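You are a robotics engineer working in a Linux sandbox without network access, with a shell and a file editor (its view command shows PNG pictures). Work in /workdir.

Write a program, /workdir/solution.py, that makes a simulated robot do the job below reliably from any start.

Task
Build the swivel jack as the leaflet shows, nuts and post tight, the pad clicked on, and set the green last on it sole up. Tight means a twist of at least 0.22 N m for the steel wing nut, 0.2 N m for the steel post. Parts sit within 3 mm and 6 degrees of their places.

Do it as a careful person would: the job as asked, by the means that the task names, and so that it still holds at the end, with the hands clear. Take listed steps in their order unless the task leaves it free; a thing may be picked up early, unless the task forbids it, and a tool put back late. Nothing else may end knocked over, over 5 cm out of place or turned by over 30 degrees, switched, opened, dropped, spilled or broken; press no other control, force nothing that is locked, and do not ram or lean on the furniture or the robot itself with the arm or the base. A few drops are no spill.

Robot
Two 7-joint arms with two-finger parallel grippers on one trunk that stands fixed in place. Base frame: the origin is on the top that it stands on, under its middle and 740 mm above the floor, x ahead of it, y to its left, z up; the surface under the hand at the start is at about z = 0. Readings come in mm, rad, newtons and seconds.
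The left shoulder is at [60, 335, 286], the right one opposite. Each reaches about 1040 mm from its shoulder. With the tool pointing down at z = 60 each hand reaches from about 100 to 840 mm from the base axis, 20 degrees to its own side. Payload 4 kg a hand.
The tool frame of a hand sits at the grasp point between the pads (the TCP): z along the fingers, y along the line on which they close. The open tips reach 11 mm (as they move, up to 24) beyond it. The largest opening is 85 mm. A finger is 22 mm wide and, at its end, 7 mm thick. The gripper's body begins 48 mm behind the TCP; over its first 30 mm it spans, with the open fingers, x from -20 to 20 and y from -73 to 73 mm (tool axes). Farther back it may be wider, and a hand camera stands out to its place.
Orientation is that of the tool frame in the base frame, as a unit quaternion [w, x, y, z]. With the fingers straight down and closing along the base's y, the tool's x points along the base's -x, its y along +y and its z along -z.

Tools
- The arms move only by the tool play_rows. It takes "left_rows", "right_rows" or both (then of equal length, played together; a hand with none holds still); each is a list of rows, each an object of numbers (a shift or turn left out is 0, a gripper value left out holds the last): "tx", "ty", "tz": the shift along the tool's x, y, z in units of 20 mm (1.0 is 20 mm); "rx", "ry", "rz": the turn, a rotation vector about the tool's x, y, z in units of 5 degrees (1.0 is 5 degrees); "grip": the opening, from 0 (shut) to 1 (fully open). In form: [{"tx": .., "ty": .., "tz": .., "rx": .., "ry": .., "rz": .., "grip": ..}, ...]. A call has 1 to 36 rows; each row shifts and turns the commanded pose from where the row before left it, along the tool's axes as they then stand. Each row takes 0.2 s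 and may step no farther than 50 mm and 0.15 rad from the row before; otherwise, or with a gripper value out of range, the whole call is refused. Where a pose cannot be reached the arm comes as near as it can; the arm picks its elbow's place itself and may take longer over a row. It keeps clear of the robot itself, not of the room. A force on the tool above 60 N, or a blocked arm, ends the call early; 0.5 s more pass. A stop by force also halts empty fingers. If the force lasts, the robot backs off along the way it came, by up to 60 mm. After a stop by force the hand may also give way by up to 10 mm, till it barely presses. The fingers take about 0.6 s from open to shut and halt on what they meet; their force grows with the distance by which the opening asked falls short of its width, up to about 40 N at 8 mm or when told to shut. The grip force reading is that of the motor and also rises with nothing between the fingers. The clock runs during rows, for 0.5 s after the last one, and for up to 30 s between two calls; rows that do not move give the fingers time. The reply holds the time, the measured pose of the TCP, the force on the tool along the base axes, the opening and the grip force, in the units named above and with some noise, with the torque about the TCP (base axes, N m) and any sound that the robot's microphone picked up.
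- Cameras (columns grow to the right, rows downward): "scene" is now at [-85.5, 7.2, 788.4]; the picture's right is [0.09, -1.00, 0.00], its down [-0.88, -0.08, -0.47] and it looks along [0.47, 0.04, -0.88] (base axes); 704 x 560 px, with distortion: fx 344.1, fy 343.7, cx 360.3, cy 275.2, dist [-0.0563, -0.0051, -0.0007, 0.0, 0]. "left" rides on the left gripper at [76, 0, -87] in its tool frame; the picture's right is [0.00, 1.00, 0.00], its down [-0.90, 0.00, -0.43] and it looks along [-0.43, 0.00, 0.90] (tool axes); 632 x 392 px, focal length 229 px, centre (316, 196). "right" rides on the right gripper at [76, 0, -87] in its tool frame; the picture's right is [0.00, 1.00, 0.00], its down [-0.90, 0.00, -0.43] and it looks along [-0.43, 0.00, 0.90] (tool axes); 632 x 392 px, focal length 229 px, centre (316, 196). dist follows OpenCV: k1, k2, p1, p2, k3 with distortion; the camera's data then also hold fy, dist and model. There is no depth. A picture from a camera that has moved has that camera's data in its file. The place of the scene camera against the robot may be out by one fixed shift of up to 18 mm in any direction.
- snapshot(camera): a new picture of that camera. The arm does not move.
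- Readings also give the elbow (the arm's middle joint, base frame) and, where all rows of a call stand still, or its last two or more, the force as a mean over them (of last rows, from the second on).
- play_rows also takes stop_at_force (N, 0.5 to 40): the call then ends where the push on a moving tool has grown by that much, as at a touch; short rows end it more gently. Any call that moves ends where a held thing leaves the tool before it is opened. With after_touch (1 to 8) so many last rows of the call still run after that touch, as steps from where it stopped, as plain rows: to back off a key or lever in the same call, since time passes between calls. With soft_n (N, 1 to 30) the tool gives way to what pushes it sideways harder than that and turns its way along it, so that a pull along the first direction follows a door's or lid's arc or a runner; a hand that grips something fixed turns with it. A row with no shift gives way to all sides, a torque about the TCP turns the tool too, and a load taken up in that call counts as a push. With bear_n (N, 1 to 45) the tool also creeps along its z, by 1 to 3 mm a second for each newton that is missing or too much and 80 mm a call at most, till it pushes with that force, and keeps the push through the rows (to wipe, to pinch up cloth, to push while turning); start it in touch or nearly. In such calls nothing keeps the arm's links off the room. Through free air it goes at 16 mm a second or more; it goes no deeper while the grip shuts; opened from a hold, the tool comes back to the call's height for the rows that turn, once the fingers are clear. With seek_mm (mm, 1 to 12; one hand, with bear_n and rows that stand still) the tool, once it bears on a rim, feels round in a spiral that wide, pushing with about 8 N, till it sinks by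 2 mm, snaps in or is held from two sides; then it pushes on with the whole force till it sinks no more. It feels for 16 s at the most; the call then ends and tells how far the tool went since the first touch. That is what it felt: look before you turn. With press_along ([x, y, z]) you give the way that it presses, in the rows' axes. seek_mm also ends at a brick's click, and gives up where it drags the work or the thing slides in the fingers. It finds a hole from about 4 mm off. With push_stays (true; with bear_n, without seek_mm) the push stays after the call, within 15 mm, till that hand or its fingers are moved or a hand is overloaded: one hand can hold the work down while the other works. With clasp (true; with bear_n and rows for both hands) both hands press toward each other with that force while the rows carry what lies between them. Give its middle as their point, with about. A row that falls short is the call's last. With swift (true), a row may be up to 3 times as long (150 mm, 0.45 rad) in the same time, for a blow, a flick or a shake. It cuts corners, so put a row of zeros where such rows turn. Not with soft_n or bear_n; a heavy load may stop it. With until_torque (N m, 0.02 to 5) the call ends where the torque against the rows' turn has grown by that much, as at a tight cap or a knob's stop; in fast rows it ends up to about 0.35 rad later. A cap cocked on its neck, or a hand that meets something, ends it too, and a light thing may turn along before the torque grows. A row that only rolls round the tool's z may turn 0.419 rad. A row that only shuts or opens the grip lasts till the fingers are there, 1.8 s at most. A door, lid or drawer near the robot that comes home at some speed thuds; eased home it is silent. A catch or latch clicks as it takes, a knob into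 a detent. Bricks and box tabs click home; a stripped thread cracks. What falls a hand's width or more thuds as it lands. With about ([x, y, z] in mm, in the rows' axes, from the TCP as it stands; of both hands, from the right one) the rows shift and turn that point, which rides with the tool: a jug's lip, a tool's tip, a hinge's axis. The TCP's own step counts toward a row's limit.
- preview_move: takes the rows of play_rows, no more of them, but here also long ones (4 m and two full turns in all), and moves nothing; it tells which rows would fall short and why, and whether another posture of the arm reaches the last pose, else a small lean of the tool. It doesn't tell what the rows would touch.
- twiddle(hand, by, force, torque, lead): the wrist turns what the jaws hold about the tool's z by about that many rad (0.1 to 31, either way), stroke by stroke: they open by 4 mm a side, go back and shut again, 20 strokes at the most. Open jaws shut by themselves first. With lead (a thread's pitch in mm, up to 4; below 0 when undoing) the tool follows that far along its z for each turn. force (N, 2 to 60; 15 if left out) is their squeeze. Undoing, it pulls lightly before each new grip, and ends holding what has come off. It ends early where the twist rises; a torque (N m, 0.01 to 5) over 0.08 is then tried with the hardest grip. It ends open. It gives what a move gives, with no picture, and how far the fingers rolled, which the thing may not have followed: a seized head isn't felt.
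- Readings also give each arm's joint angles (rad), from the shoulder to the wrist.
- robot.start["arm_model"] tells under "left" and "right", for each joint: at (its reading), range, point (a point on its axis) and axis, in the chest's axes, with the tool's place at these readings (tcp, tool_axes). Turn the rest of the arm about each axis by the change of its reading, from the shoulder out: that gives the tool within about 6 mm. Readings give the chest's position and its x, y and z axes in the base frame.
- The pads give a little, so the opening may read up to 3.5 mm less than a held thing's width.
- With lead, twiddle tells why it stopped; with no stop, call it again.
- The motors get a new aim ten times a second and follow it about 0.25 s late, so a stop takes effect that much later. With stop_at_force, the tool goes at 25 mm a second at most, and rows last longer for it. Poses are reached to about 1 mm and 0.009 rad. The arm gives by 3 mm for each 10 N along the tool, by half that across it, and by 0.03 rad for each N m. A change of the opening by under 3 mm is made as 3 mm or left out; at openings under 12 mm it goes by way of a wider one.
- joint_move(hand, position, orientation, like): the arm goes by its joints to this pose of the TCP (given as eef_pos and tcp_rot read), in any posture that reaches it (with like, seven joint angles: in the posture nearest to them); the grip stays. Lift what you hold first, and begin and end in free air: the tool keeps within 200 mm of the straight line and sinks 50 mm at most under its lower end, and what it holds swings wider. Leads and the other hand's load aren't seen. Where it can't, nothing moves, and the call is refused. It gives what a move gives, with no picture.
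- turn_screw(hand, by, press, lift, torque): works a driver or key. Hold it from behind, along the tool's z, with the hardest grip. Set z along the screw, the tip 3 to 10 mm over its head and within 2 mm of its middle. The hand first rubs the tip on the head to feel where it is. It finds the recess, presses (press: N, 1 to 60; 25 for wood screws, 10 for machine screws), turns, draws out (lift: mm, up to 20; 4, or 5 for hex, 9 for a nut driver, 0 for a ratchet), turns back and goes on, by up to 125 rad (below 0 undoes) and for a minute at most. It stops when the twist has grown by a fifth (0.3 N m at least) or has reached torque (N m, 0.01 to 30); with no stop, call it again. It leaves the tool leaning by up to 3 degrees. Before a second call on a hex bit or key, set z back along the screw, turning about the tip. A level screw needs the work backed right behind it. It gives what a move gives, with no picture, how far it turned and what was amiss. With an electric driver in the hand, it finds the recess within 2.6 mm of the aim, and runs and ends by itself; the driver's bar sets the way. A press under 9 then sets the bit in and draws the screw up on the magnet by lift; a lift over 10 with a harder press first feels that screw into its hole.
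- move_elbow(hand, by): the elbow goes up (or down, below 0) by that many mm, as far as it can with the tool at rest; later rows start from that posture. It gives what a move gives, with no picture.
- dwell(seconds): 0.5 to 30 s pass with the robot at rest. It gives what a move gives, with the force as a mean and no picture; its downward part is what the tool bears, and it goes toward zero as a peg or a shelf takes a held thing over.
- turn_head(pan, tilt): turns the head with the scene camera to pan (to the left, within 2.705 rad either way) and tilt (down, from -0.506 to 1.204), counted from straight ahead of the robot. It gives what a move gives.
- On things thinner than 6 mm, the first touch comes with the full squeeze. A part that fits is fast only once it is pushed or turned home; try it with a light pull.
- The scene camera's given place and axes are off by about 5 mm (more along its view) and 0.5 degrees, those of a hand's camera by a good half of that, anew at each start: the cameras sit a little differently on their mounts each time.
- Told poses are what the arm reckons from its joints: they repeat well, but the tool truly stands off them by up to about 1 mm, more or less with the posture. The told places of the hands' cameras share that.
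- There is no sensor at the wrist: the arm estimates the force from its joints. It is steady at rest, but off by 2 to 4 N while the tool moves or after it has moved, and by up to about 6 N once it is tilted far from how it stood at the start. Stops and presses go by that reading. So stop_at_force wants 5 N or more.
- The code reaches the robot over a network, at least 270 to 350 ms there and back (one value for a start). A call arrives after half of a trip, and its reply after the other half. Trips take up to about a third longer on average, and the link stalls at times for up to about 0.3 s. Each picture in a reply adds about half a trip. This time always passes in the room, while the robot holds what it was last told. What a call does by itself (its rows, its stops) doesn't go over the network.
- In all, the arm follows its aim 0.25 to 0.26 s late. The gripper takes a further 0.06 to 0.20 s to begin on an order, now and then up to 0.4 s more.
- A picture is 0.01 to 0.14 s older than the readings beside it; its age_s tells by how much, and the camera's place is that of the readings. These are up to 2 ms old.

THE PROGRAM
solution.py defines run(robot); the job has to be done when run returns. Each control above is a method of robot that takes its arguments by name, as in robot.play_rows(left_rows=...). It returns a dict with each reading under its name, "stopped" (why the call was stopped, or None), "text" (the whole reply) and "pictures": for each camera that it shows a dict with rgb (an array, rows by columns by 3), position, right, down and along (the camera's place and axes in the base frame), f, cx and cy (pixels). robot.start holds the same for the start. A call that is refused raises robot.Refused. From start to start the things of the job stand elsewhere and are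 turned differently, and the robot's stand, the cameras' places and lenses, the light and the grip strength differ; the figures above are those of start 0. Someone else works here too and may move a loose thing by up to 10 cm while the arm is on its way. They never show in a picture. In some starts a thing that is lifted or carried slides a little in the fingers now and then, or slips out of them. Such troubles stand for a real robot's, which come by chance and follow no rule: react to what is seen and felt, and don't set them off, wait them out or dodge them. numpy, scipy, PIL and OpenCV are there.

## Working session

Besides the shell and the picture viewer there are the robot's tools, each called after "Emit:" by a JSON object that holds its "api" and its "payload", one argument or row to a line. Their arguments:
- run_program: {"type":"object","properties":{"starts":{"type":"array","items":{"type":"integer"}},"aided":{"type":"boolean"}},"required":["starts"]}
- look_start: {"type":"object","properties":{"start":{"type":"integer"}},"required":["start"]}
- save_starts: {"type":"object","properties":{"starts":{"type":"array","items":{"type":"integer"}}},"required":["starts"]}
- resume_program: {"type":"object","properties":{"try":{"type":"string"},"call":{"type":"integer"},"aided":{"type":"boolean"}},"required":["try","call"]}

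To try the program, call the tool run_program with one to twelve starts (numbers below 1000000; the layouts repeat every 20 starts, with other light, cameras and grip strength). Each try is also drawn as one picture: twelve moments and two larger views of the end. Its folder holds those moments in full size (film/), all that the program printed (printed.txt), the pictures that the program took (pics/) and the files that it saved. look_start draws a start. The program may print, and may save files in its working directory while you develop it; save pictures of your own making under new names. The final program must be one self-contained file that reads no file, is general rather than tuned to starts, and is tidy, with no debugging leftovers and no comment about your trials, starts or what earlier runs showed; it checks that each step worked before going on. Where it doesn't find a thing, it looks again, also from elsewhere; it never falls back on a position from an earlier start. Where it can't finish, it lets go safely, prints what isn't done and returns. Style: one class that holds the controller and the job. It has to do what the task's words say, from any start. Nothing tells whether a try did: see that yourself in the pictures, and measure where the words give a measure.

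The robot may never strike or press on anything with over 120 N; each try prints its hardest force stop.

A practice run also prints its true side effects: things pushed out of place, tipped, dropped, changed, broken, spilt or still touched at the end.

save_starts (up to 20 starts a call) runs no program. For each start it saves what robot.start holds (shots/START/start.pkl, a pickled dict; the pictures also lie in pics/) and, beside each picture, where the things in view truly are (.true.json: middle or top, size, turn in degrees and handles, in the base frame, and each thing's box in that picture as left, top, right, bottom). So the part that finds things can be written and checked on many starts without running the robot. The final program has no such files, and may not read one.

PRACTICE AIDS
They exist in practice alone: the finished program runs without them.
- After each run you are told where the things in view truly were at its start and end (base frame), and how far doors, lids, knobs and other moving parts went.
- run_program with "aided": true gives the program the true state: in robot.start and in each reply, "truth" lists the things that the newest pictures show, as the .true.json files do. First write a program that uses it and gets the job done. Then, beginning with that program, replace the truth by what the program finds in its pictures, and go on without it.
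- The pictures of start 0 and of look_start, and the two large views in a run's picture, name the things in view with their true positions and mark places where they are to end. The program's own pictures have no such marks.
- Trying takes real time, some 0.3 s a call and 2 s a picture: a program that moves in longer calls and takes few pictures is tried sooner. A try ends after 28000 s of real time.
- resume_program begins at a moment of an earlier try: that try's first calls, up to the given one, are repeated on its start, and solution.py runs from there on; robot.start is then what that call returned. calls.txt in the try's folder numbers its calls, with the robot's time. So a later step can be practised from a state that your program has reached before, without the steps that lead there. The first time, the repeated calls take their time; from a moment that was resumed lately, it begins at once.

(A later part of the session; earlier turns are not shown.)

```bash
cd /workdir && cat src/i_put.py
```

```text
    def take(self, thing, plan):
        """Grips the thing as planned, looks how it sits in the fingers and lifts it. False if they do not find it."""
        hand, start = plan.hand, self.aimed[plan.hand]
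        above = shifted(plan.at, (start[2, 3] - plan.at[2, 3] - 5) * UP)
        self.follow(hand, between(start, above, 5, 4) + between(above, plan.at, 5), plan.opening, stop_at_force=9)
        if self.height_over(hand, plan.at) < 3:
            slip = apply(inverse(self.tool(hand)), plan.at[:3, 3]) * (1, 0, 1)
            self.set_opening(hand, 0)
            if -5 < self.width(hand) - plan.width < 3:
                view, tool, planned = self.look(hand), self.tool(hand), shifted(inverse(plan.grip), slip)
                seen = inverse(tool) @ fit(thing.shape, tool @ planned, [view], (1.5, 1, 0.3, 0.2, 1, 0.3),
                                           (6, 4, 3, 2, 2), axes=tool[:3, :3])
                if plan.pinpointed and (np.array(gap(seen, planned)) < (2.5, 4)).all():
                    seen = shifted(planned, (0, (seen - planned)[1, 3], 0))
                thing.grip = plan.grip
                self.note_held(hand, thing, seen, view)
                self.rise(hand, 40, 15)
                return self.holding(hand)
            self.set_opening(hand, plan.opening)
        self.shun(hand, plan.at)
        self.rise(hand, 60)
        return False

    def note_held(self, hand, thing, in_hand, view):
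        thing.hand, thing.in_hand, thing.width, self.held[hand] = hand, in_hand, self.width(hand), thing
        thing.seems = self.seeming(hand, in_hand, view, (5, 4, 3, 2, 2))[1]

    def gripping(self, hand):
        return self.held[hand] is not None and abs(self.width(hand) - self.held[hand].width) < 4

    def holding(self, hand):
        """Whether the hand still holds its thing as it took it. One that has fallen is forgotten, to be found anew."""
        thing = self.held[hand]
        if thing and not self.gripping(hand):
            self.set_opening(hand, 0)
            if self.width(hand) < 2:
                thing.T, thing.hand, self.held[hand] = self.tool(hand) @ thing.in_hand, None, None
                self.forget(thing)
        return self.gripping(hand)

    def carried(self):
        return [(thing.shape, self.tool(hand) @ thing.in_hand) for hand, thing in self.held.items() if thing]

    def seeming(self, hand, start, view, reaches):
        """The edge support and the pose in the hand that best fits the view, if the thing is free to slide."""
        shape, tool = self.held[hand].shape, self.tool(hand)
        T = fit(shape, tool @ start, [view], (5, 1, 5, 0.2, 8, 0.3), reaches, axes=tool[:3, :3])
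        return edge_support(shape, T, [view]), inverse(tool) @ T

    def regard(self, hand, view):
        """Follows the held thing if the view shows that it has slid in the fingers since it was last seen."""
        thing = self.held[hand]
        support, seems = self.seeming(hand, thing.seems, view, (3, 2, 2))
        rival, elsewhere = self.seeming(hand, thing.seems, view, (14, 10, 7, 5, 4, 3, 2, 2))
        if rival > 0.05 + 1.2 * support:
            seems = elsewhere
        before, after = (apply(T, thing.shape.corners) for T in (thing.seems, seems))
        if np.linalg.norm(np.cross(unit(before - CAMERA), after - before), axis=1).mean() > 0.9:
            thing.in_hand, thing.seems = seems @ inverse(thing.seems) @ thing.in_hand, seems

    def move_bed(self, T):
        self.bed.T = T
        for thing in self.things:
            if thing.built and thing is not self.bed:
                thing.T = T @ thing.on_bed

    def refit_bed(self, view):
        """Measures the bed again in a new view. False if it is not there."""
        others = self.obstacles(self.bed) + self.carried()
        level = pose((*self.bed.T[:2, 3], BED_LEVEL), (0, 0, heading(self.bed.T[:3, 0])))
        T = fit(BED, level, [view], (1.5, 1.5, 0.3, 0.01, 0.01, 0.3), (5, 3, 2, 2), others)
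        if edge_support(BED, T, [view], others) < 0.3:
            far = fit(BED, level, [view], (15, 15, 0.3, 0.01, 0.01, 10), (24, 18, 12, 8, 5, 3, 2, 2), others)
            T = max((T, far), key=lambda T: edge_support(BED, T, [view], others) - 0.06 * (T is far))
        self.move_bed(T)
        return edge_support(BED, T, [view], others) > 0.2

    def refit(self, view, thing):
        """Measures a built part again where it sits on the bed. The swivel arm may have swung round."""
        if thing is self.bed:
            return
        shape, others, T = thing.shape, self.in_front_of(thing), self.bed.T @ thing.on_bed
        if thing.name == "swivel arm" and edge_support(shape, T, [view], others) < 0.2:
            T = T @ spin(max(range(-60, 61), key=lambda turn: edge_support(shape, T @ spin(turn), [view], others)
                             - 0.08 * bool(turn)))
        thing.T = fit(shape, T, [view], (0.4, 0.4, 0.02, 0.01, 0.01, 0.5), (3, 2, 2), others)
        thing.on_bed = inverse(self.bed.T) @ thing.T

    def in_front_of(self, thing):
        return self.carried() + (self.obstacles(thing) if self.knows(thing) else [])

    def find_bed_again(self, hand):
        view = self.look_at(hand, self.bed.T[:3, 3], distance=330)
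        T = self.find_bed(view) if view and not self.refit_bed(view) else None
        if T is not None:
            self.move_bed(T @ spin(180 * (gap(T, self.bed.T)[1] > 90)))

    def aim(self, hand, place, seat):
        """Looks at the held thing over its place. Returns the tool's pose that seats it, or None."""
        thing, base = self.held[hand], place.on
        goal = seat @ inverse(thing.in_hand)
        over = self.hover(hand, goal, place.entry + 36)
        if not self.travel(hand, over, [goal, *rolled(goal, place.sweep, 60)]) or not self.holding(hand):
            return None
        if not base:
            return goal
        view = self.look(hand)
        self.regard(hand, view)
        if not self.refit_bed(view):
            self.find_bed_again(hand)
            return None
        self.refit(view, base)
        if place.fine and slant_of(goal) < 15:
            forward = unit(self.tool(hand)[:3, 0] * (1, 1, 0))
            T, share = self.pinpoint(hand, base.shape, base.T, view, lambda: self.in_front_of(base))
            base.T = shifted(T, -(share @ forward) * forward)
        exact = place.seats()[0]
        turn = yaw_between(exact, self.tool(hand) @ thing.in_hand)
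        if place.keyed:
            turn = place.keyed * round(turn / place.keyed)
        return pose(exact[:3, 3], (spin(turn) @ exact)[:3, :3]) @ inverse(thing.in_hand) if self.holding(hand) else None

    def centre(self, hand, goal):
        """Takes out what the tool is off sideways from the goal."""
        off = (goal - self.tool(hand))[:3, 3] * (1, 1, 0)
        if 0.25 < np.linalg.norm(off) < 2:
            self.glide(hand, shifted(self.aimed[hand], off))

    def lower(self, hand, goal, entry, end, force):
        """Lowers the held thing until the tool is `end` above the goal or meets something."""
        if not self.glide(hand, shifted(goal, (entry + 3) * UP), 12):
            off = 0.5 * (goal - self.tool(hand))[:3, 3] * (1, 1, 0)
            inside, last = (shifted(goal, off + z * UP) for z in (max(entry - 4, end), end))
            self.follow(hand, between(self.aimed[hand], inside, 1.2) + between(inside, last, 5), stop_at_force=force)

    def height_over(self, hand, goal):
        return self.tool(hand)[2, 3] - goal[2, 3]

    def press(self, hand, force, **options):
        """Pushes straight down with that force."""
        return self.follow(hand, [self.aimed[hand]] * 3, bear_n=force,
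                           press_along=(-self.aimed[hand][2, :3]).tolist(), **options)

    def unload(self, hand):
        self.rise(hand, GIVE * self.force(hand)[2])

    def slide_in(self, hand, place, goal):
        """Slides the held thing onto its shaft or into its hole, feeling for it if need be."""
        self.lower(hand, goal, place.entry, -0.7, 9)
        nearly = min(6, place.entry / 2)
        for width in (4, 6):
            if self.height_over(hand, goal) > nearly and self.holding(hand):
                self.rise(hand, 2)
                self.press(hand, 14, seek_mm=width)
        return self.height_over(hand, goal) < nearly and self.holding(hand)

    def start_in(self, hand, place, goal):
        """Just starts the held thing in its hole or on its stud, from where it slides down by itself.

        Where it meets the rim it is lifted and tried a little aside, mostly in the direction that the camera tells worst.
        """
        axes = spin(heading(goal[:3, 1]))[:3, [1, 0]]
        for aside in ((0, 0), (1.6, 0), (-1.6, 0), (3.2, 0), (-3.2, 0), (0.8, 1.4), (-0.8, -1.4), (-0.8, 1.4), (0.8, -1.4)):
            spot = shifted(goal, axes @ aside)
            self.lower(hand, spot, place.entry, place.drop, 6)
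            if not self.holding(hand):
                break
            if self.height_over(hand, spot) < (place.drop + place.entry) / 2 + 0.4:
                self.centre(hand, spot)
                return True
            self.rise(hand, place.entry + 4 - (self.aimed[hand] - spot)[2, 3])
        return False

    def set_down(self, hand, place, goal):
        self.lower(hand, goal, 4, place.drop / 2 - 0.5, 6)
        return self.holding(hand)

    def holds_fast(self, hand):
        """Whether the held thing withstands a light pull."""
        start = self.tool(hand)
        for _ in range(5):
            if self.force(hand)[2] > -7 and self.height_over(hand, start) < 3.5:
                self.rise(hand, 2)
        fast = self.force(hand)[2] < -7 and self.holding(hand)
        self.rise(hand, GIVE * self.force(hand)[2] - self.height_over(hand, start))
        return fast

    def twist(self, hand):
        """The torque that the fingers were holding, found by opening them."""
        before = self.reading[hand + "_moment"][2]
        self.set_opening(hand, self.held[hand].width + 8)
        return before - self.reading[hand + "_moment"][2]

    def stroke(self, hand):
        """How far the tool can roll on from here, if it is then to roll back by half a turn; 0 if not at all."""
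        start = self.aimed[hand]
        return next((angle for angle in (180, 165, 195, 150, 210, 120, 90, 60) if self.in_reach(
            hand, [start, *rolled(start, angle, 45), *rolled(start @ spin(angle), -180, 45)])), 0)

    def regrip(self, hand, thread):
        """Opens, rolls back by half a turn and grips again. Returns how far the next stroke can go, if at all."""
        start = pose(thread.at, upright(self.aimed[hand])[:3, :3])
        if self.follow(hand, [self.aimed[hand], start, *rolled(start, -180)], self.held[hand].width + 8):
            return 0
        self.raise_elbow(hand, 130)
        if np.linalg.norm(self.tool(hand)[:3, 3] - thread.at) > 1.8:
            self.aimed[hand] = self.tool(hand)
            self.glide(hand, pose(thread.at, self.aimed[hand][:3, :3]))
        self.set_opening(hand, 0)
        return self.stroke(hand)

    def wind(self, hand, thread, angle, step, **options):
        """Turns the gripped thing clockwise along its thread. Returns the part of the angle that is left."""
        first = self.tool(hand)
        self.follow(hand, rolled(self.aimed[hand], angle, step), **options)
        done = (90 - yaw_between(first, self.tool(hand))) % 360 - 90
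        thread.depth -= LEAD * done / 360
        if done > 140:
            thread.at[:2] += 0.4 * ((first + self.tool(hand))[:2, 3] / 2 - thread.at[:2])
        return angle - done

    def screw_on(self, hand, place, goal):
        """Starts the held thing on its thread, unless it is on it already, and tightens it."""
        thing, angle = self.held[hand], place.sweep
        thread = Record(at=(goal @ thing.in_hand)[:3, 3] + (thing.grip[2, 3] + place.drop) * UP, depth=0)
        if self.height_over(hand, goal) > place.entry + 10:
            self.lower(hand, goal, place.entry, 0, 7)
        else:
            angle = self.stroke(hand)
            if self.holds_fast(hand):
                return self.tighten(hand, thread, angle)
        for _ in range(3):
            if not (angle and self.holding(hand) and self.height_over(hand, goal) < place.entry + 4):
                break
            turning = rolled(self.aimed[hand] @ thing.in_hand, -angle, 10)
            self.follow(hand, [T @ inverse(thing.in_hand) for T in turning], bear_n=5)
            thread.depth = self.height_over(hand, goal)
            if self.gripping(hand) and self.holds_fast(hand):
                return self.tighten(hand, thread, 0)
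            angle = self.gripping(hand) and self.regrip(hand, thread)
        if self.held[hand] and not self.gripping(hand):
            self.let_go(hand, 50)
        return False

    def tighten(self, hand, thread, left):
        """Runs the thing down its thread in half turns, slowly at the end, until it withstands the twist."""
        for _ in range(24):
            left = left if left > 10 else self.regrip(hand, thread)
            if not left or not self.gripping(hand):
                break
            close = thread.depth < 3
            left = self.wind(hand, thread, left, 5 if close else 23, until_torque=0.4 if close else 0.7)
            if self.gripping(hand) and (left > 10 or self.reading["stopped"]):
                left, thread.depth = left - 4 + self.wind(hand, thread, 4, 2), 0
                if self.twist(hand) > TIGHT:
                    return True
                self.set_opening(hand, 0)
            if not self.gripping(hand):
                break
        self.let_go(hand, 50)
        return False

    def click_on(self, pad, hand, T):
        """Presses the pad onto its peg with the shut fingertips, harder and harder until it is heard to snap."""
        top = pose(apply(T, (0, 0, 12 + finger_tip(0))), upright(self.aimed[hand])[:3, :3])
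        if not self.snapped:
            self.set_opening(hand, 0)
            self.lower(hand, top, 6, -3, 7)
            for force in (15, 28, 45):
                if not self.snapped:
                    self.press(hand, force)
            if not self.snapped:
                self.rise(hand, -2.5, 1)
            self.follow(hand, between(self.aimed[hand], shifted(top, 50 * UP), 15))
            self.set_opening(hand, 50)
        return self.seated(pad, hand, T)

    def lock_arm(self, pin, hand, T):
        """Takes the index pin from above and swings the arm with it, until it sinks into the block's middle hole."""
        arm = next(thing for thing in self.things if thing.name == "swivel arm")
        home = pose((SPINDLE, 0, 36))
        grips = [(hand, pose((INDEX - SPINDLE, 0, 42 + finger_tip(18))) @ pointing_down(yaw)) for hand in HANDS for yaw in (0, 180)]
        grips.sort(key=lambda pair: strain_at(pair[0], arm.T @ pair[1]) + overwound(pair[0], arm.T @ pair[1])
                   + 0.5 * (pair[0] != hand))
        pin.T = T
        for hand, grip in grips:
< truncated lines 287-291 >
...       self.refit_bed(view)
            self.refit(view, arm)
            swivel = yaw_between(self.bed.T, arm.T)
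            arc = [self.bed.T @ home @ spin(turn) @ grip for turn in np.linspace(swivel, 0, 2 + int(abs(swivel) / 3))]
            goal = shifted(arc[-1], -16 * UP)
            self.follow(hand, between(self.aimed[hand], arc[0], 5), 45, stop_at_force=9)
            self.set_opening(hand, 0)
            if self.width(hand) > 10:
                self.follow(hand, arc[1:] + between(arc[-1], goal, 2), stop_at_force=9)
                if self.height_over(hand, goal) > 8:
                    self.press(hand, 10, seek_mm=3)
                self.set_opening(hand, 30)
            self.rise(hand, 60)
            if self.seated(pin, hand, self.bed.T @ pose((INDEX, 0, 20))):
                arm.on_bed = home
                self.move_bed(self.bed.T)
                return True
        return False

    def let_go(self, hand, rise):
        thing = self.held[hand]
        thing.T = self.settled(thing.shape, self.levelled(thing.shape, self.tool(hand) @ thing.in_hand))
        thing.hand, thing.views, self.held[hand] = None, [], None
        self.set_opening(hand, thing.width + 9)
        self.rise(hand, rise)

    def seated(self, thing, hand, T):
        """Looks, if need be from another side, whether the thing sits at T, and if so counts it as built."""
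        thing.on_bed = inverse(self.bed.T) @ T
        for again in (False, True):
            view = self.look_at(hand, T[:3, 3], distance=200 + thing.shape.radius) if again else self.look(hand)
            if view is not None:
                thing.built = True
                self.refit_bed(view)
                self.refit(view, thing)
                thing.built = edge_support(thing.shape, thing.T, [view], self.obstacles(thing)) > 0.16
                if thing.built:
                    return True
        return False

    def complete(self, hand, place, goal):
        """Fixes the held thing in its place, lets go and checks it. If that fails, the hand may still hold it."""
        thing = self.held[hand]
        seat = goal @ thing.in_hand
        if not place.fix(hand, place, goal):
            self.rise(hand, place.entry + 15, 5)
            return False
        turn = spin(yaw_between(goal, self.tool(hand)))
        self.let_go(hand, place.entry - place.drop + 45)
        return not place.on or place.finish(thing, hand, pose(seat[:3, 3], (turn @ seat)[:3, :3]))

    def deliver(self, hand, seat, place):
        """Takes the held thing to the place and puts it there, from another side if the first does not serve."""
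        thing = self.held[hand]
        for _ in range(3):
            goal = self.aim(hand, place, seat)
            if goal is not None:
                seat = goal @ thing.in_hand
                if slant_of(goal) > place.slant + 5:
                    break
                if self.complete(hand, place, goal):
                    return True
                if place.fine:
                    break
            if not self.holding(hand):
                break
            grip = inverse(thing.in_hand)
            self.shun(hand, seat @ grip)
            seat = (self.landing(hand, thing, place, grip, thing.width, self.tool(hand)) or (0, seat))[1]
        return False

    def perch(self, hand, thing, place):
        """Looks for the thing anywhere on the shaft or thread of its place. Returns its pose, or None."""
        shape, landing = thing.shape, self.landing(hand, thing, place, thing.grip, thing.width, self.tool(hand))
        if not landing or not self.travel(hand, self.hover(hand, landing[1] @ thing.grip, place.entry + 40),
                                          opening=thing.width + 18):
            return None
        view = self.look(hand)
        self.refit_bed(view)
        place.on.T = self.bed.T @ getattr(place.on, "on_bed", np.eye(4))
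        others, yaws = self.obstacles(), range(0, place.keyed or shape.period or 1, 360 if place.keyed else 10)
        poses = [shifted(place.seats()[0] @ spin(yaw), z * UP) for yaw in yaws for z in range(0, place.entry + 3, 2)]
        poses = sorted(poses, key=lambda T: -edge_support(shape, T, [view], others))[:4]
        poses = [fit(shape, T, [view], (0.5, 0.5, 1.5, 3, 3, 5), (3, 2, 2), others) for T in poses]
        T = max(poses, key=lambda T: edge_support(shape, T, [view], others))
        return T if edge_support(shape, T, [view], others) > 0.24 else None

    def rescue(self, hand, thing, place):
        """Goes on with a thing that has left the fingers over its place and has stayed on its shaft or thread."""
        for _ in range(3):
            if self.held[hand] or np.linalg.norm((thing.T - place.seats()[0])[:2, 3]) > 25:
                break
            self.forget(thing)
            T = self.perch(hand, thing, place)
            if T is None:
                break
            self.things.append(thing)
            seat = place.seats()[0]
            thing.T, height = T, T[2, 3] - seat[2, 3]
            seats = [seat @ spin(yaw_between(seat, T) + yaw) for yaw in range(0, 360, thing.shape.period or 15)]
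            if height < 3 and not place.sweep:
                if place.finish(thing, hand, seats[0]):
                    return True
                continue
            goal = min((seat @ thing.grip for seat in seats), key=lambda goal: abs(
                winding(hand, goal) - place.sweep / 2) + 30 * strain_at(hand, goal))
            at = shifted(goal, max(height, place.drop) * UP)
            if self.go(hand, shifted(at, 40 * UP), [at]) and not self.glide(hand, at, 5, stop_at_force=9):
                self.set_opening(hand, 0)
                if abs(self.width(hand) - thing.width) < 4:
                    self.note_held(hand, thing, inverse(thing.grip), self.look(hand))
                    if self.complete(hand, place, goal):
                        return True
                    continue
            self.set_opening(hand, thing.width + 18)
            self.rise(hand, 50)
        return False

    def put_down(self, hand):
        """Sets what the hand holds, if anything, on a free spot of the board, about as it hangs in the hand."""
        askew, thing = not self.holding(hand), self.held[hand]
        if thing is None:
            return
        T = self.levelled(thing.shape, self.tool(hand) @ thing.in_hand)
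        if askew:  # it may hang a good deal lower than it was gripped
            self.rise(hand, 30)
            thing.in_hand = inverse(self.tool(hand)) @ T
        for spot in self.free_spots(thing):
            goal = self.settled(thing.shape, shifted(T, spot - apply(T, thing.shape.middle))) @ inverse(thing.in_hand)
            if self.travel(hand, self.hover(hand, goal, 25), [goal]):
                break
        lowest = apply(self.tool(hand) @ thing.in_hand, thing.shape.corners)[:, 2].min()
        self.glide(hand, shifted(self.aimed[hand], -(lowest + 30 * askew) * UP), 4, stop_at_force=7)
        self.let_go(hand, 60)

    def room_around(self, thing, spot):
        """How far a spot is from the other things, from a step in its floor and from where the robot is in the way."""
        level = self.floor_under(spot[None])
        steps = [far for far in range(5, 60, 5) if np.ptp(np.r_[level, self.floor_under(spot + turned((far, 0)))]) > 2]
        spans = [np.linalg.norm((apply(T, shape.skin) - spot)[:, :2], axis=1).min() - 70 * (shape is TRUNK)
                 for shape, T in self.obstacles(thing) if shape is not BOARD]
        return min(60, *steps, *spans)

    def nudge(self, thing):
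        """Drags a thing that no grip serves, under the shut fingertips, to where there is more room."""
        body, others = apply(thing.T, thing.shape.solids[0].corners), self.obstacles(thing)
        top = np.r_[body.mean(0)[:2], apply(thing.T, thing.shape.corners)[:, 2].max()]
        level, least = self.floor_under(top[None]), min(1, clearance(thing.shape, shifted(thing.T, 2 * UP), others) - 0.3)
        moves = [far * spin(way)[:3, 0] for far in (30, 60, 100) for way in range(0, 360, 20)]
        moves.sort(key=lambda move: np.linalg.norm(move) / 10 + np.linalg.norm((top + move)[:2] - (330, 0)) / 20
                   - self.room_around(thing, top + move))
        move = next((move for move in moves if all(
            self.floor_under(top[None] + share * move) == level
            and clearance(thing.shape, shifted(thing.T, share * move + 2 * UP), others) > least
            for share in np.linspace(0.1, 1, 10))), None)
        if move is None:
            return
        options = []
        for hand, yaw, lean in product(HANDS, range(0, 360, 30), (0, 12, -12, 24, -24)):
            T = shifted(pointing_down(yaw, lean), top) @ pose((0, 0, -finger_tip(0)))
            options.append((strain_at(hand, T, shifted(T, move)) + overwound(hand, T) + abs(lean) / 15, hand, T))
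        options = [(cost, hand, shifted(T, 3 * UP)) for cost, hand, T in options if cost < 6 and all(
            self.fits_at(hand, shifted(T, share * move + 3 * UP), 0, others, (0, 40)) for share in (0, 0.5, 1))]
        for _ in range(8 * bool(options)):
            _, hand, T = min(options, key=lambda option: option[0] + self.wariness(*option[1:]))
            self.make_way(hand)
            if self.travel(hand, shifted(T, 40 * UP), [T, shifted(T, move)], 0):
                self.lower(hand, T, 6, -15, 6)
                self.follow(hand, between(self.aimed[hand], shifted(self.aimed[hand], move), 5), bear_n=7,
                            press_along=(-T[2, :3]).tolist())
                self.rise(hand, 60)
                thing.T = shifted(thing.T, move)
                return
            self.shun(hand, T)

    # ------------------------------------------------------------ places

    def place(self, seats, **more):
        """Where a part can go: its seats, the turn between alike ones (0: any), and how it is put there."""
        usual = dict(on=None, keyed=0, entry=0, drop=0, slant=51, sweep=0, fine=False, fix=self.slide_in, finish=self.seated)
        return Record(seats=seats, **{**usual, **more})

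    def place_on(self, base, x, y, z, entry, offset=np.eye(4), **more):
        """A place over a point of a built part, z above the bed's underside, reached `entry` below first touch."""
        def seats():
            return [pose((*apply(base.T, (x, y, 0))[:2], self.bed.T[2, 3] + z), self.bed.T[:3, :3]) @ offset]
        return self.place(seats, on=base, entry=entry, **more)

    def thread_tip(self, base, *at):
        T = base.T @ pose(at)
        return Record(name="thread", shape=THREAD_TIP, T=T, on_bed=inverse(self.bed.T) @ T)

    def free_spots(self, thing):
        """A few spots on the board with room around them for the thing and a hand, and last its own."""
        shape, others, apart = thing.shape, self.obstacles(thing)[2:], []
        spots = [apply(self.bed.T, (x, y, 0)) for x in range(-330, 331, 30) for y in range(-45, 166, 30)]
        spots = [(min(np.linalg.norm((apply(T, other.skin) - spot)[:, :2], axis=1).min() for other, T in others), spot)
                 for spot in spots if np.allclose(self.floor_under(spot + turned((shape.radius + 12, 0))), BOARD_TOP, atol=2)]
        spots.sort(key=lambda pair: np.linalg.norm(pair[1][:2] - (380, 0)) / 12 - min(pair[0], shape.radius + 55))
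        for room, spot in spots:
            if len(apart) < 4 and room > shape.radius + 12 and all(np.linalg.norm(spot - other) > 80 for other in apart):
                apart.append(spot)
        return [*apart, apply(thing.T, shape.middle)]

    def leading_to(self, place, thing, poses):
        """Those of the poses from which the thing could be taken to the place with little trouble."""
        actual, rated = thing.T, []
        for T in poses:
            thing.T = T
            rated += [(plan.cost, T) for plan in islice(self.plans(thing, place), 1)]
        thing.T = actual
        return [T for cost, T in rated if cost < min(cost for cost, _ in rated) + 1.5]

    def resting_places(self, thing, place):
        """Places on the board from which the thing is easier to take: standing, or else lying another way."""
        shape, spots = thing.shape, self.free_spots(thing)

        def laid(turns):
            return [self.settled(shape, pose(spot) @ turn @ pose(-shape.middle)) for turn in turns for spot in spots]
        if thing.name != "index pin":
            standing = self.leading_to(place, thing, laid(map(spin, range(0, shape.period or 1, 30))))
            if standing and thing.name == "wing nut" and tilt_of(thing.T) > 45:
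                for lean in (24, 33):  # it is let go leaning on its rim, and tips upright
                    leaning = [self.settled(shape, T @ pose(turn=(lean, 0, 0))) for T in standing]
                    place = self.place(lambda seats=leaning: seats, keyed=180, drop=3, slant=93 - lean, fix=self.set_down)
                    yield place
            elif standing:
                place = self.place(lambda: standing, keyed=shape.period, fix=self.set_down)
                yield place
        if tilt_of(thing.T) > 45:
            level = self.levelled(shape, self.aliases(thing)[0])
            lying = self.leading_to(place, thing, laid(spin(yaw - heading(level[:3, 2])) @ pose(turn=level[:3, :3])
                                                       for yaw in range(0, 360, 45)))
            if lying:
                yield self.place(lambda: lying, keyed=360, drop=2, fix=self.set_down)

    def fetch(self, name, place, near):
        """Picks up a part of that name in a grip that suits the place, by way of the board if no one grip serves."""
        stuck = False
        for _ in range(12):
            for hand in HANDS:
                self.put_down(hand)
            thing = self.loose(name, near)
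            for target in chain([place], self.resting_places(thing, place)):
                plan = self.approach(thing, target)
                if plan or not self.knows(thing):
                    break
            if plan and self.take(thing, plan):
                if target is place:
                    return thing, plan
                self.deliver(plan.hand, plan.seat, target)
                stuck = False
            elif self.knows(thing) and thing.hand is None:
                if stuck:
                    self.nudge(thing)
                self.forget(thing)
                stuck = not stuck
            near = apply(thing.T, thing.shape.middle)
        raise RuntimeError(f"the {name} could not be picked up")

    def fit_part(self, name, place):
        """Fetches a part of that name and puts it in its place."""
        near = None
        for _ in range(5):
            thing, plan = self.fetch(name, place, near)
            if self.deliver(plan.hand, plan.seat, place) or self.rescue(plan.hand, thing, place):
                return thing
            near = apply(thing.T, thing.shape.middle)
        raise RuntimeError(f"the {name} could not be put in its place")
```

```bash
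cd /workdir && cat src/g_class.py
```

```text
class JackBuilder:
    """The controller for both arms, and the job. A step that cannot be done raises RuntimeError."""

    def __init__(self, robot):
        self.robot, self.reading = robot, robot.start
        self.mount = {camera: np.eye(4) for camera in (*HANDS, "scene")}
        self.wood = {}
        self.fixtures = [(TRUNK, np.eye(4))]
        self.bed, self.things = None, []
        self.held = dict.fromkeys(HANDS)
        self.aimed = {hand: self.tool(hand) for hand in HANDS}
        self.shunned, self.snapped = [], False

    # ------------------------------------------------------------ readings and moves

    def tool(self, hand):
        turn = Rotation.from_quat(np.roll(self.reading[hand + "_tcp_rot"], -1))
        return pose(self.reading[hand + "_eef_pos"], turn.as_matrix())

    def width(self, hand):
        return self.reading[hand + "_gripper_width"]

    def force(self, hand):
        return np.array(self.reading[hand + "_wrist_force"])

    def call(self, control, **arguments):
        """Runs a control of the robot; returns why it was stopped or refused, if it was."""
        try:
            self.reading = getattr(self.robot, control)(**arguments)
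        except self.robot.Refused as refusal:
            return f"refused: {refusal}"
        if "hand" in arguments:
            self.aimed[arguments["hand"]] = self.tool(arguments["hand"])
        self.snapped |= "snap" in str(self.reading.get("heard"))
        return self.reading["stopped"]

    def follow(self, hand, way, opening=None, **options):
        """Moves the tool through the poses and keeps track of the commanded one, on which rows build."""
        for first in range(0, len(way), 36):
            leg = [self.aimed[hand], *way[first:first + 36]]
            rows = rows_through(leg)
            if opening is not None:
                rows[0]["grip"] = float(np.clip(opening / FULLY_OPEN, 0, 1))
            stopped = self.call("play_rows", **{hand + "_rows": rows}, **options)
            stopped = stopped or "out of reach" in self.reading["text"] and "out of reach"
            now = self.tool(hand)
            if stopped and "on the row's line" in stopped:
                self.aimed[hand] = min((T for A, B in zip(leg, leg[1:]) for T in between(A, B, 0.2, 0.5)),
                                       key=lambda T: sum(gap(T, now)))
            elif "bear_n" in options and not stopped:
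                drawn = now if "seek_mm" in options else leg[-1]
                self.aimed[hand] = shifted(drawn, ((now - drawn)[2, 3] - GIVE * self.force(hand)[2]) * UP)
            elif stopped or max(gap(leg[-1], now)) > 25:
                self.aimed[hand] = now
            else:
                free = not options and max(gap(leg[0], leg[-1])) > 8
                self.aimed[hand] = part_way(leg[-1], now, 0.4 * free)
            if stopped:
                return stopped
        return None

    def glide(self, hand, goal, step=20.0, **options):
        return self.follow(hand, between(self.aimed[hand], goal, step), **options)

    def rise(self, hand, by, step=20.0):
        return self.glide(hand, shifted(self.aimed[hand], by * UP), step)

    def set_opening(self, hand, width):
        self.follow(hand, [self.aimed[hand]], width)

    def obstacles(self, *but):
        return self.fixtures + [(thing.shape, thing.T) for thing in self.things
                                if thing.hand is None and not any(thing is other for other in but)]

    def room(self, hand, T, enough):
        """The clearance of the hand, with what it holds, if it stood at T."""
        others, thing, other = self.obstacles(), self.held[hand], partner(hand)
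        others.append((hand_shape(self.width(other)), self.tool(other)))
        if self.held[other]:
            others.append((self.held[other].shape, self.tool(other) @ self.held[other].in_hand))
        least = clearance(hand_shape(self.width(hand)), T, others, enough)
        return min(least, clearance(thing.shape, T @ thing.in_hand, others, enough)) if thing else least

    def routes(self, hand, goal):
        """Clear ways to the goal, the lowest first."""
        start, heavy = self.aimed[hand], self.held[hand] and self.held[hand].shape.radius > 100
        at_ends = min(self.room(hand, T, 30) for T in (start, goal))
        at_ends = min(at_ends - 1, 0.7 * at_ends)
        heights = 0, *max(start[2, 3], goal[2, 3]) + np.array([0, 35, 70, 120, 180, 250])
        for erect, height, detour in product((True, False), heights, (0, 130)):
            way = course(hand, start, goal, height, detour, (25.0, 5.0) if heavy else (45.0, 8.0), erect)
            if all(strain_at(hand, T) < np.inf and self.room(hand, T, 21) >= min(20, at_ends + min(
                    np.linalg.norm((T - end)[:2, 3]) for end in (start, goal)) / 8) for T in way[1:]):
                yield way

    def in_reach(self, hand, way):
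        """Whether the arm, from its present posture, follows the whole way."""
        stride = -(-len(way) // 36)
        rows = rows_through([*way[:-1:stride], way[-1]])
        try:
            return "every row is in reach" in self.robot.preview_move(**{hand + "_rows": rows})["text"]
        except self.robot.Refused:
            return False

    def go(self, hand, goal, then=(), opening=None):
        for way in islice(self.routes(hand, goal), 3):
            if self.in_reach(hand, [*way, goal, *then]):
                return not self.follow(hand, way[1:] or way, opening) and max(gap(self.tool(hand), goal)) < 5
        return False

    def travel(self, hand, goal, then=(), opening=None):
        """Goes through free air to the goal, in a posture that also reaches the poses `then`."""
        self.untwist(hand, 2.3)
        self.raise_elbow(hand)
        return self.go(hand, goal, then, opening) or self.untwist(hand, 1.4) and self.go(hand, goal, then, opening)

    def raise_elbow(self, hand, beyond=80):
        """Lifts an elbow that has swung far to the side."""
        way = unit(wrist_of(self.tool(hand)) - SHOULDERS[hand])
        elbow = self.reading[hand + "_elbow"] - SHOULDERS[hand]
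        out = elbow - elbow @ way * way
        sunk = np.linalg.norm(out) * np.hypot(*way[:2]) - out[2]
        if sunk > beyond:
            self.call("move_elbow", hand=hand, by=float(sunk))

    def untwist(self, hand, beyond):
        """Brings an arm whose shoulder or wrist is wound up beyond that angle back into its plain posture.

        The joints are moved where the upper arm is nearly upright and the wrist nearly straight.
        """
        joints = self.reading[hand + "_joint angles"]
        if max(abs(joints[0]), abs(joints[2]), abs(joints[4]) + 0.7 * (joints[5] < 0)) < beyond:
            return False
        T = parked(hand, 550, 330, -42)
        joints, strain = postures(hand, T)
        return (self.go(hand, T) or self.go(hand, parked(hand))) and not self.call(
            "joint_move", hand=hand, position=T[:3, 3].tolist(), like=joints[strain.argmin()].tolist(),
            orientation=np.roll(Rotation.from_matrix(T[:3, :3]).as_quat(), 1).tolist())

    def park(self, hand):
        if gap(self.tool(hand), parked(hand))[0] > 30 and self.travel(hand, parked(hand)):
            if self.untwist(hand, 1.8):
                self.go(hand, parked(hand))
            self.raise_elbow(hand, 30)

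    def make_way(self, hand):
        self.park(partner(hand))

    # ------------------------------------------------------------ looking

    def view_of(self, camera, picture):
        rgb, centre = np.ascontiguousarray(picture["rgb"]), np.array([picture["cx"], picture["cy"]]) - 0.5
        axes = np.column_stack([picture["right"], picture["down"], picture["along"]])
        told = pose(picture["position"], Rotation.from_matrix(axes).as_matrix())
        if "dist" in picture:
            lens = np.array([[picture["f"], 0, centre[0]], [0, picture["f"], centre[1]], [0, 0, 1]])
            rgb = cv2.undistort(rgb, lens, np.array(picture["dist"], float))
        view = Record(told=told, T=told @ self.mount[camera], f=picture["f"], centre=centre, chroma=chroma(rgb),
                      tones=cv2.GaussianBlur(np.sqrt(rgb.astype(np.float32) / 255), (0, 0), 0.6))
        fingers = np.zeros(rgb.shape[:2], np.uint8)
        if camera in HANDS:
            paint(fingers, hand_shape(self.width(camera)).in_view, self.tool(camera), view, value=1)
        view.free = cv2.dilate(fingers, np.ones((5, 5), np.uint8)) == 0
        if camera not in self.wood:
            self.wood[camera] = wood_tint(view)
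        view.colours = colours_of(view.chroma - self.wood[camera])
        return view

    def look(self, camera):
        return self.view_of(camera, self.robot.snapshot(camera=camera)["pictures"][camera])

    def look_at(self, hand, point, yaws=None, distance=270.0, leans=(-20, 0, -35, 15)):
        """A view of the point from one of these sides, or None if the hand gets to none."""
        now = yaw_between(pointing_down(0), self.tool(hand))
        options = []
        for (i, yaw), (k, lean) in product(enumerate(yaws or now + np.array([0, 30, -30, 60, -60, 100, -100, 180])),
                                           enumerate(leans)):
            T = viewing(point, yaw, lean, distance)
            options.append((strain_at(hand, T) + 0.3 * i + 0.3 * k + 9 * (abs(winding(hand, T)) > 155), T))
        options = [T for cost, T in sorted(options, key=lambda option: option[0])
                   if cost < np.inf and self.room(hand, T, 25) >= 25]
        for T in options[:3]:
            if self.travel(hand, T, opening=None if self.held[hand] else FULLY_OPEN):
                return self.look(hand)
        return None

    def pinpoint(self, hand, shape, T, view, others):
        """The shape's pose near T in this view, and the camera's own share in it.

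        That share turns with the hand, so a second view after a quarter turn tells it from the true place.
        """
        start, first, slack = self.aimed[hand], self.tool(hand), (2, 2, 0.01, 0.01, 0.01, 0.01)
        T = fit(shape, T, [view], slack, (4, 3, 2, 2), others())
        sides = [twisted(start, 0, turn * UP, T[:3, 3]) for turn in (90, -90)]
        if not any(self.go(hand, side) for side in sorted(sides, key=lambda side: abs(winding(hand, side)))):
            return T, np.zeros(3)
        second = fit(shape, T, [self.look(hand)], slack, (4, 3, 2, 2), others())
        turn = spin(yaw_between(first, self.tool(hand)))[:2, :2]
        share = np.r_[np.linalg.solve(np.eye(2) - turn, (T - second)[:2, 3]), 0]
        self.go(hand, start)
        return T, share * (np.linalg.norm(share) < 3.5)

    def floor_under(self, points, margin=0.0, sunk=False):
        """The height of the bench, the board or whatever else bears at each point."""
        level = np.zeros(len(points))
        plates = [(thing.shape, thing.T) for thing in self.things if thing.built and thing.name in PLATES]
        for shape, T in plates + self.fixtures[1:3 if sunk else 4]:
            piece = shape.solids[0]
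            local = apply(inverse(T), points) * (1, 1, 0) + piece.corners.mean(0) * UP
            level = np.maximum(level, (distance_to(piece, local) < margin) * (T[2, 3] + piece.corners[:, 2].max()))
        return level

    def settled(self, shape, T):
        """T lowered or raised until the shape rests on what is under it."""
        points = apply(T, shape.skin)
        in_holder = shape is KINDS["brass pin"] and tilt_of(T) < 10
        return shifted(T, (self.floor_under(points, -1.0, in_holder) - points[:, 2]).max() * UP)

    def likeness(self, shape, T, views, others):
        """How well colour and edges in the views speak for the shape at T, from 0 to 1."""
        colour = [colour_match(shape, T, view, evidence_of(view, shape.colour, others), 1)[0] for view in views]
        return np.mean(colour) * edge_support(shape, T, views, others) if views else 0.0

    def showing(self, shape, T, views, others, count=3):
        """The nearest of the views that show most of the shape."""
        points = apply(T, shape.skin[::7])
        scored = [(np.linalg.norm(view.T[:3, 3] - T[:3, 3]) / share ** 2, view) for view in views
                  for share in [unhidden(view, points, others).mean()] if share > 0.45]
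        return [view for _, view in sorted(scored, key=lambda pair: pair[0])[:count]]

    def measure(self, shape, T, views, others, thorough=False):
        """The likeness and the pose of a loose part near T: flat on its floor, or else leaning."""
        flat, others = T, in_the_way(shape, T, views, others)
        for reaches in ((6, 4), (3, 2, 2)):
            flat = self.settled(shape, self.levelled(shape, flat))
            flat = fit(shape, flat, views, (9, 9, 0.1, 0.1, 0.1, 20), reaches, others)
        found = [(1.1 * self.likeness(shape, flat, views, others), flat)]
        if len(views) > 1:
            starts = [T]
            if thorough:
                starts += [self.settled(shape, twisted(flat, 0, spin(way)[:3, 0] * lean * 25 / max(25, shape.radius / 2),
                                                       apply(flat, shape.middle)))
                           for way in range(0, 360, 90) for lean in (28, 58)]
            for start in starts:
                leaning = fit(shape, start, views, (9, 9, 6, 20, 20, 20), (7, 5, 4, 3, 2, 2), others)
                resting = self.settled(shape, leaning)
                if gap(resting, leaning)[0] < 3.5 and gap(self.levelled(shape, leaning), leaning)[1] > 4:
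                    found.append((self.likeness(shape, leaning, views, others), resting))
        return max(found, key=lambda pair: pair[0])

    @staticmethod
    def levelled(shape, T):
        """T tipped into the nearest way in which the shape rests on a flat floor."""
        ups = [T[:3, :3] @ pose(turn=rest)[2, :3] for rest in shape.rests]
        if not shape.period:
            across = unit(UP - T[2, 2] * T[:3, 2])
            ups = [pose(turn=rest)[2, 2] * T[:3, 2] + abs(pose(turn=rest)[2, 0]) * across for rest in shape.rests]
        elif shape.period == 180:
            ups += [T[:3, :3] @ (pose(turn=rest)[2, :3] * (-1, -1, 1)) for rest in shape.rests]
        return twisted(T, 0, tip_over(max(ups, key=lambda up: up[2]), UP), apply(T, shape.middle))

    def guesses(self, shape, view, evidence, pixel):
        """The likeliest resting poses of the shape over a patch of its colour."""
        found = []
        for rest in shape.rests:
            span = shape.period if rest == UPRIGHT else 180 if shape.reversible else 360
            for yaw in range(0, max(span, 1), 20 if shape.radius < 40 else 10):
                T = spin(yaw) @ pose(turn=rest)
                body = shape.solids[0].corners.mean(0)
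                for _ in range(2):
                    centre = apply(T, body)
                    T = self.settled(shape, shifted(T, on_level(view, pixel, centre[2]) - centre))
                centre = apply(T, body)
                at, depth = project(view, centre)
                score, shift = colour_match(shape, T, view, evidence, int(min(shape.radius, 30) * view.f / depth))
                found.append((score, shifted(T, on_level(view, at + shift, centre[2]) - centre)))
        return [T for score, T in sorted(found, key=lambda pair: -pair[0])[:2] if score > 0.3]

    def candidates(self, names, views, others):
        """Likely poses of parts of one colour, best first, as (likeness in one view, name, pose)."""
        patches, tried, found = [], [], []
        for view in views:
            evidence = evidence_of(view, KINDS[names[0]].colour, others)
            for pixel, area in blobs(view, evidence):
                at = on_level(view, pixel, 20)
                if 50 < area < 30000 and (np.abs(at[:2] - (300, 110)) < (360, 640)).all():
                    patches.append((np.linalg.norm(at - view.T[:3, 3]) / area ** 0.25, at, area, pixel, view, evidence))
        for _, at, area, pixel, view, evidence in sorted(patches, key=lambda patch: patch[0]):
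            if sum(np.linalg.norm(at - earlier) < 25 for earlier in tried) < 2:
                tried.append(at)
                for name in dict.fromkeys(names):
                    shape = KINDS[name]
                    for T in self.guesses(shape, view, evidence, pixel) if 0.1 < area / shape.radius ** 2 < 7 else ():
                        T = fit(shape, T, [view], (9, 9, 0.1, 0.1, 0.1, 20), (5, 3, 2))
                        score = colour_match(shape, T, view, evidence, 1)[0] * edge_support(shape, T, [view], others)
                        found.append((score, name, T))
        return sorted(found, key=lambda entry: -entry[0])

    def spot(self, names, views):
        """Adds the named parts to the known things wherever the views show them."""
        for colour in (GREEN, TEAL, RED, GOLD, GREY):
            wanted, others, patches = [name for name in names if KINDS[name].colour == colour], self.obstacles(), []
            for score, name, T in self.candidates(wanted, views, others) if wanted else ():
                shape, at = KINDS[name], apply(T, KINDS[name].middle)
                rivals = [patch for patch in patches if np.linalg.norm(patch.at - at) < 20 + shape.radius / 3]
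                seen = self.showing(shape, T, views, others) if score > shape.least / 3 else []
                if seen and len(rivals) < 3 and not any(patch.score > max(0.4, 1.5 * score) for patch in rivals):
                    score, T = self.measure(shape, T, seen, others)
                    patches.append(Record(name=name, shape=shape, T=T, at=at, views=seen, score=score))
            for patch in sorted(patches, key=lambda patch: -patch.score):
                taken = any(distance_to(piece, apply(inverse(thing.T), patch.at)) < 5 for thing in self.things
                            if thing.hand is None and not thing.built for piece in thing.shape.solids)
                if patch.name in wanted and patch.score > patch.shape.least / 3 and not taken:
                    if patch.score < 0.35:
                        patch.score, patch.T = self.measure(patch.shape, patch.T, patch.views, others, True)
                    if patch.score > patch.shape.least:
                        wanted.remove(patch.name)
                        self.things = [thing for thing in self.things if thing.name != patch.name or thing.score]
                        self.things.append(Record(**vars(patch), hand=None, built=False))

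    def missing(self):
        known = [thing.name for thing in self.things if thing.score]
        return [name for name in KINDS for _ in range(1 + (name in PAIRS) - known.count(name))]

    def find_bed(self, view):
        """The bed's pose from the patch of its size and colour, or None."""
        evidence, found = evidence_of(view, GREY, ()), [(0.12, None)]
        for pixel, area in blobs(view, evidence):
            if 15000 < area < 70000:
                turns = [shifted(spin(yaw), on_level(view, pixel, BED_LEVEL + 10) - 10 * UP) for yaw in range(0, 180, 10)]
                T = max(turns, key=lambda T: colour_match(BED, T, view, evidence)[0])
                for end in (0, 180):
                    T = fit(BED, T @ spin(end), [view], (30, 30, 0.1, 0.1, 0.1, 10), (12, 8, 5, 3, 2))
                    label = project(view, apply(T, [(x, -58, 10) for x in range(50, 112, 4)]))[0]
                    shine = cv2.remap(view.tones, *label.T[:, None].astype(np.float32), cv2.INTER_LINEAR).mean()
                    found.append((self.likeness(BED, T, [view], ()) + 0.2 * (shine - 0.7), T))
        return max(found, key=lambda pair: pair[0])[1]

    def set_out(self, T):
        """Lays out the bed and what stands around it."""
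        self.bed = Record(name="bed", shape=BED, T=T, score=1.0, hand=None, built=True)
        self.things = [self.bed]
        board = shifted(T, (BOARD_TOP - BED_LEVEL) * UP)
        self.fixtures = [(TRUNK, np.eye(4))] + [(shape, board) for shape in (BOARD, RACK, HOLDER, LEAFLET, FLANNEL)]
```

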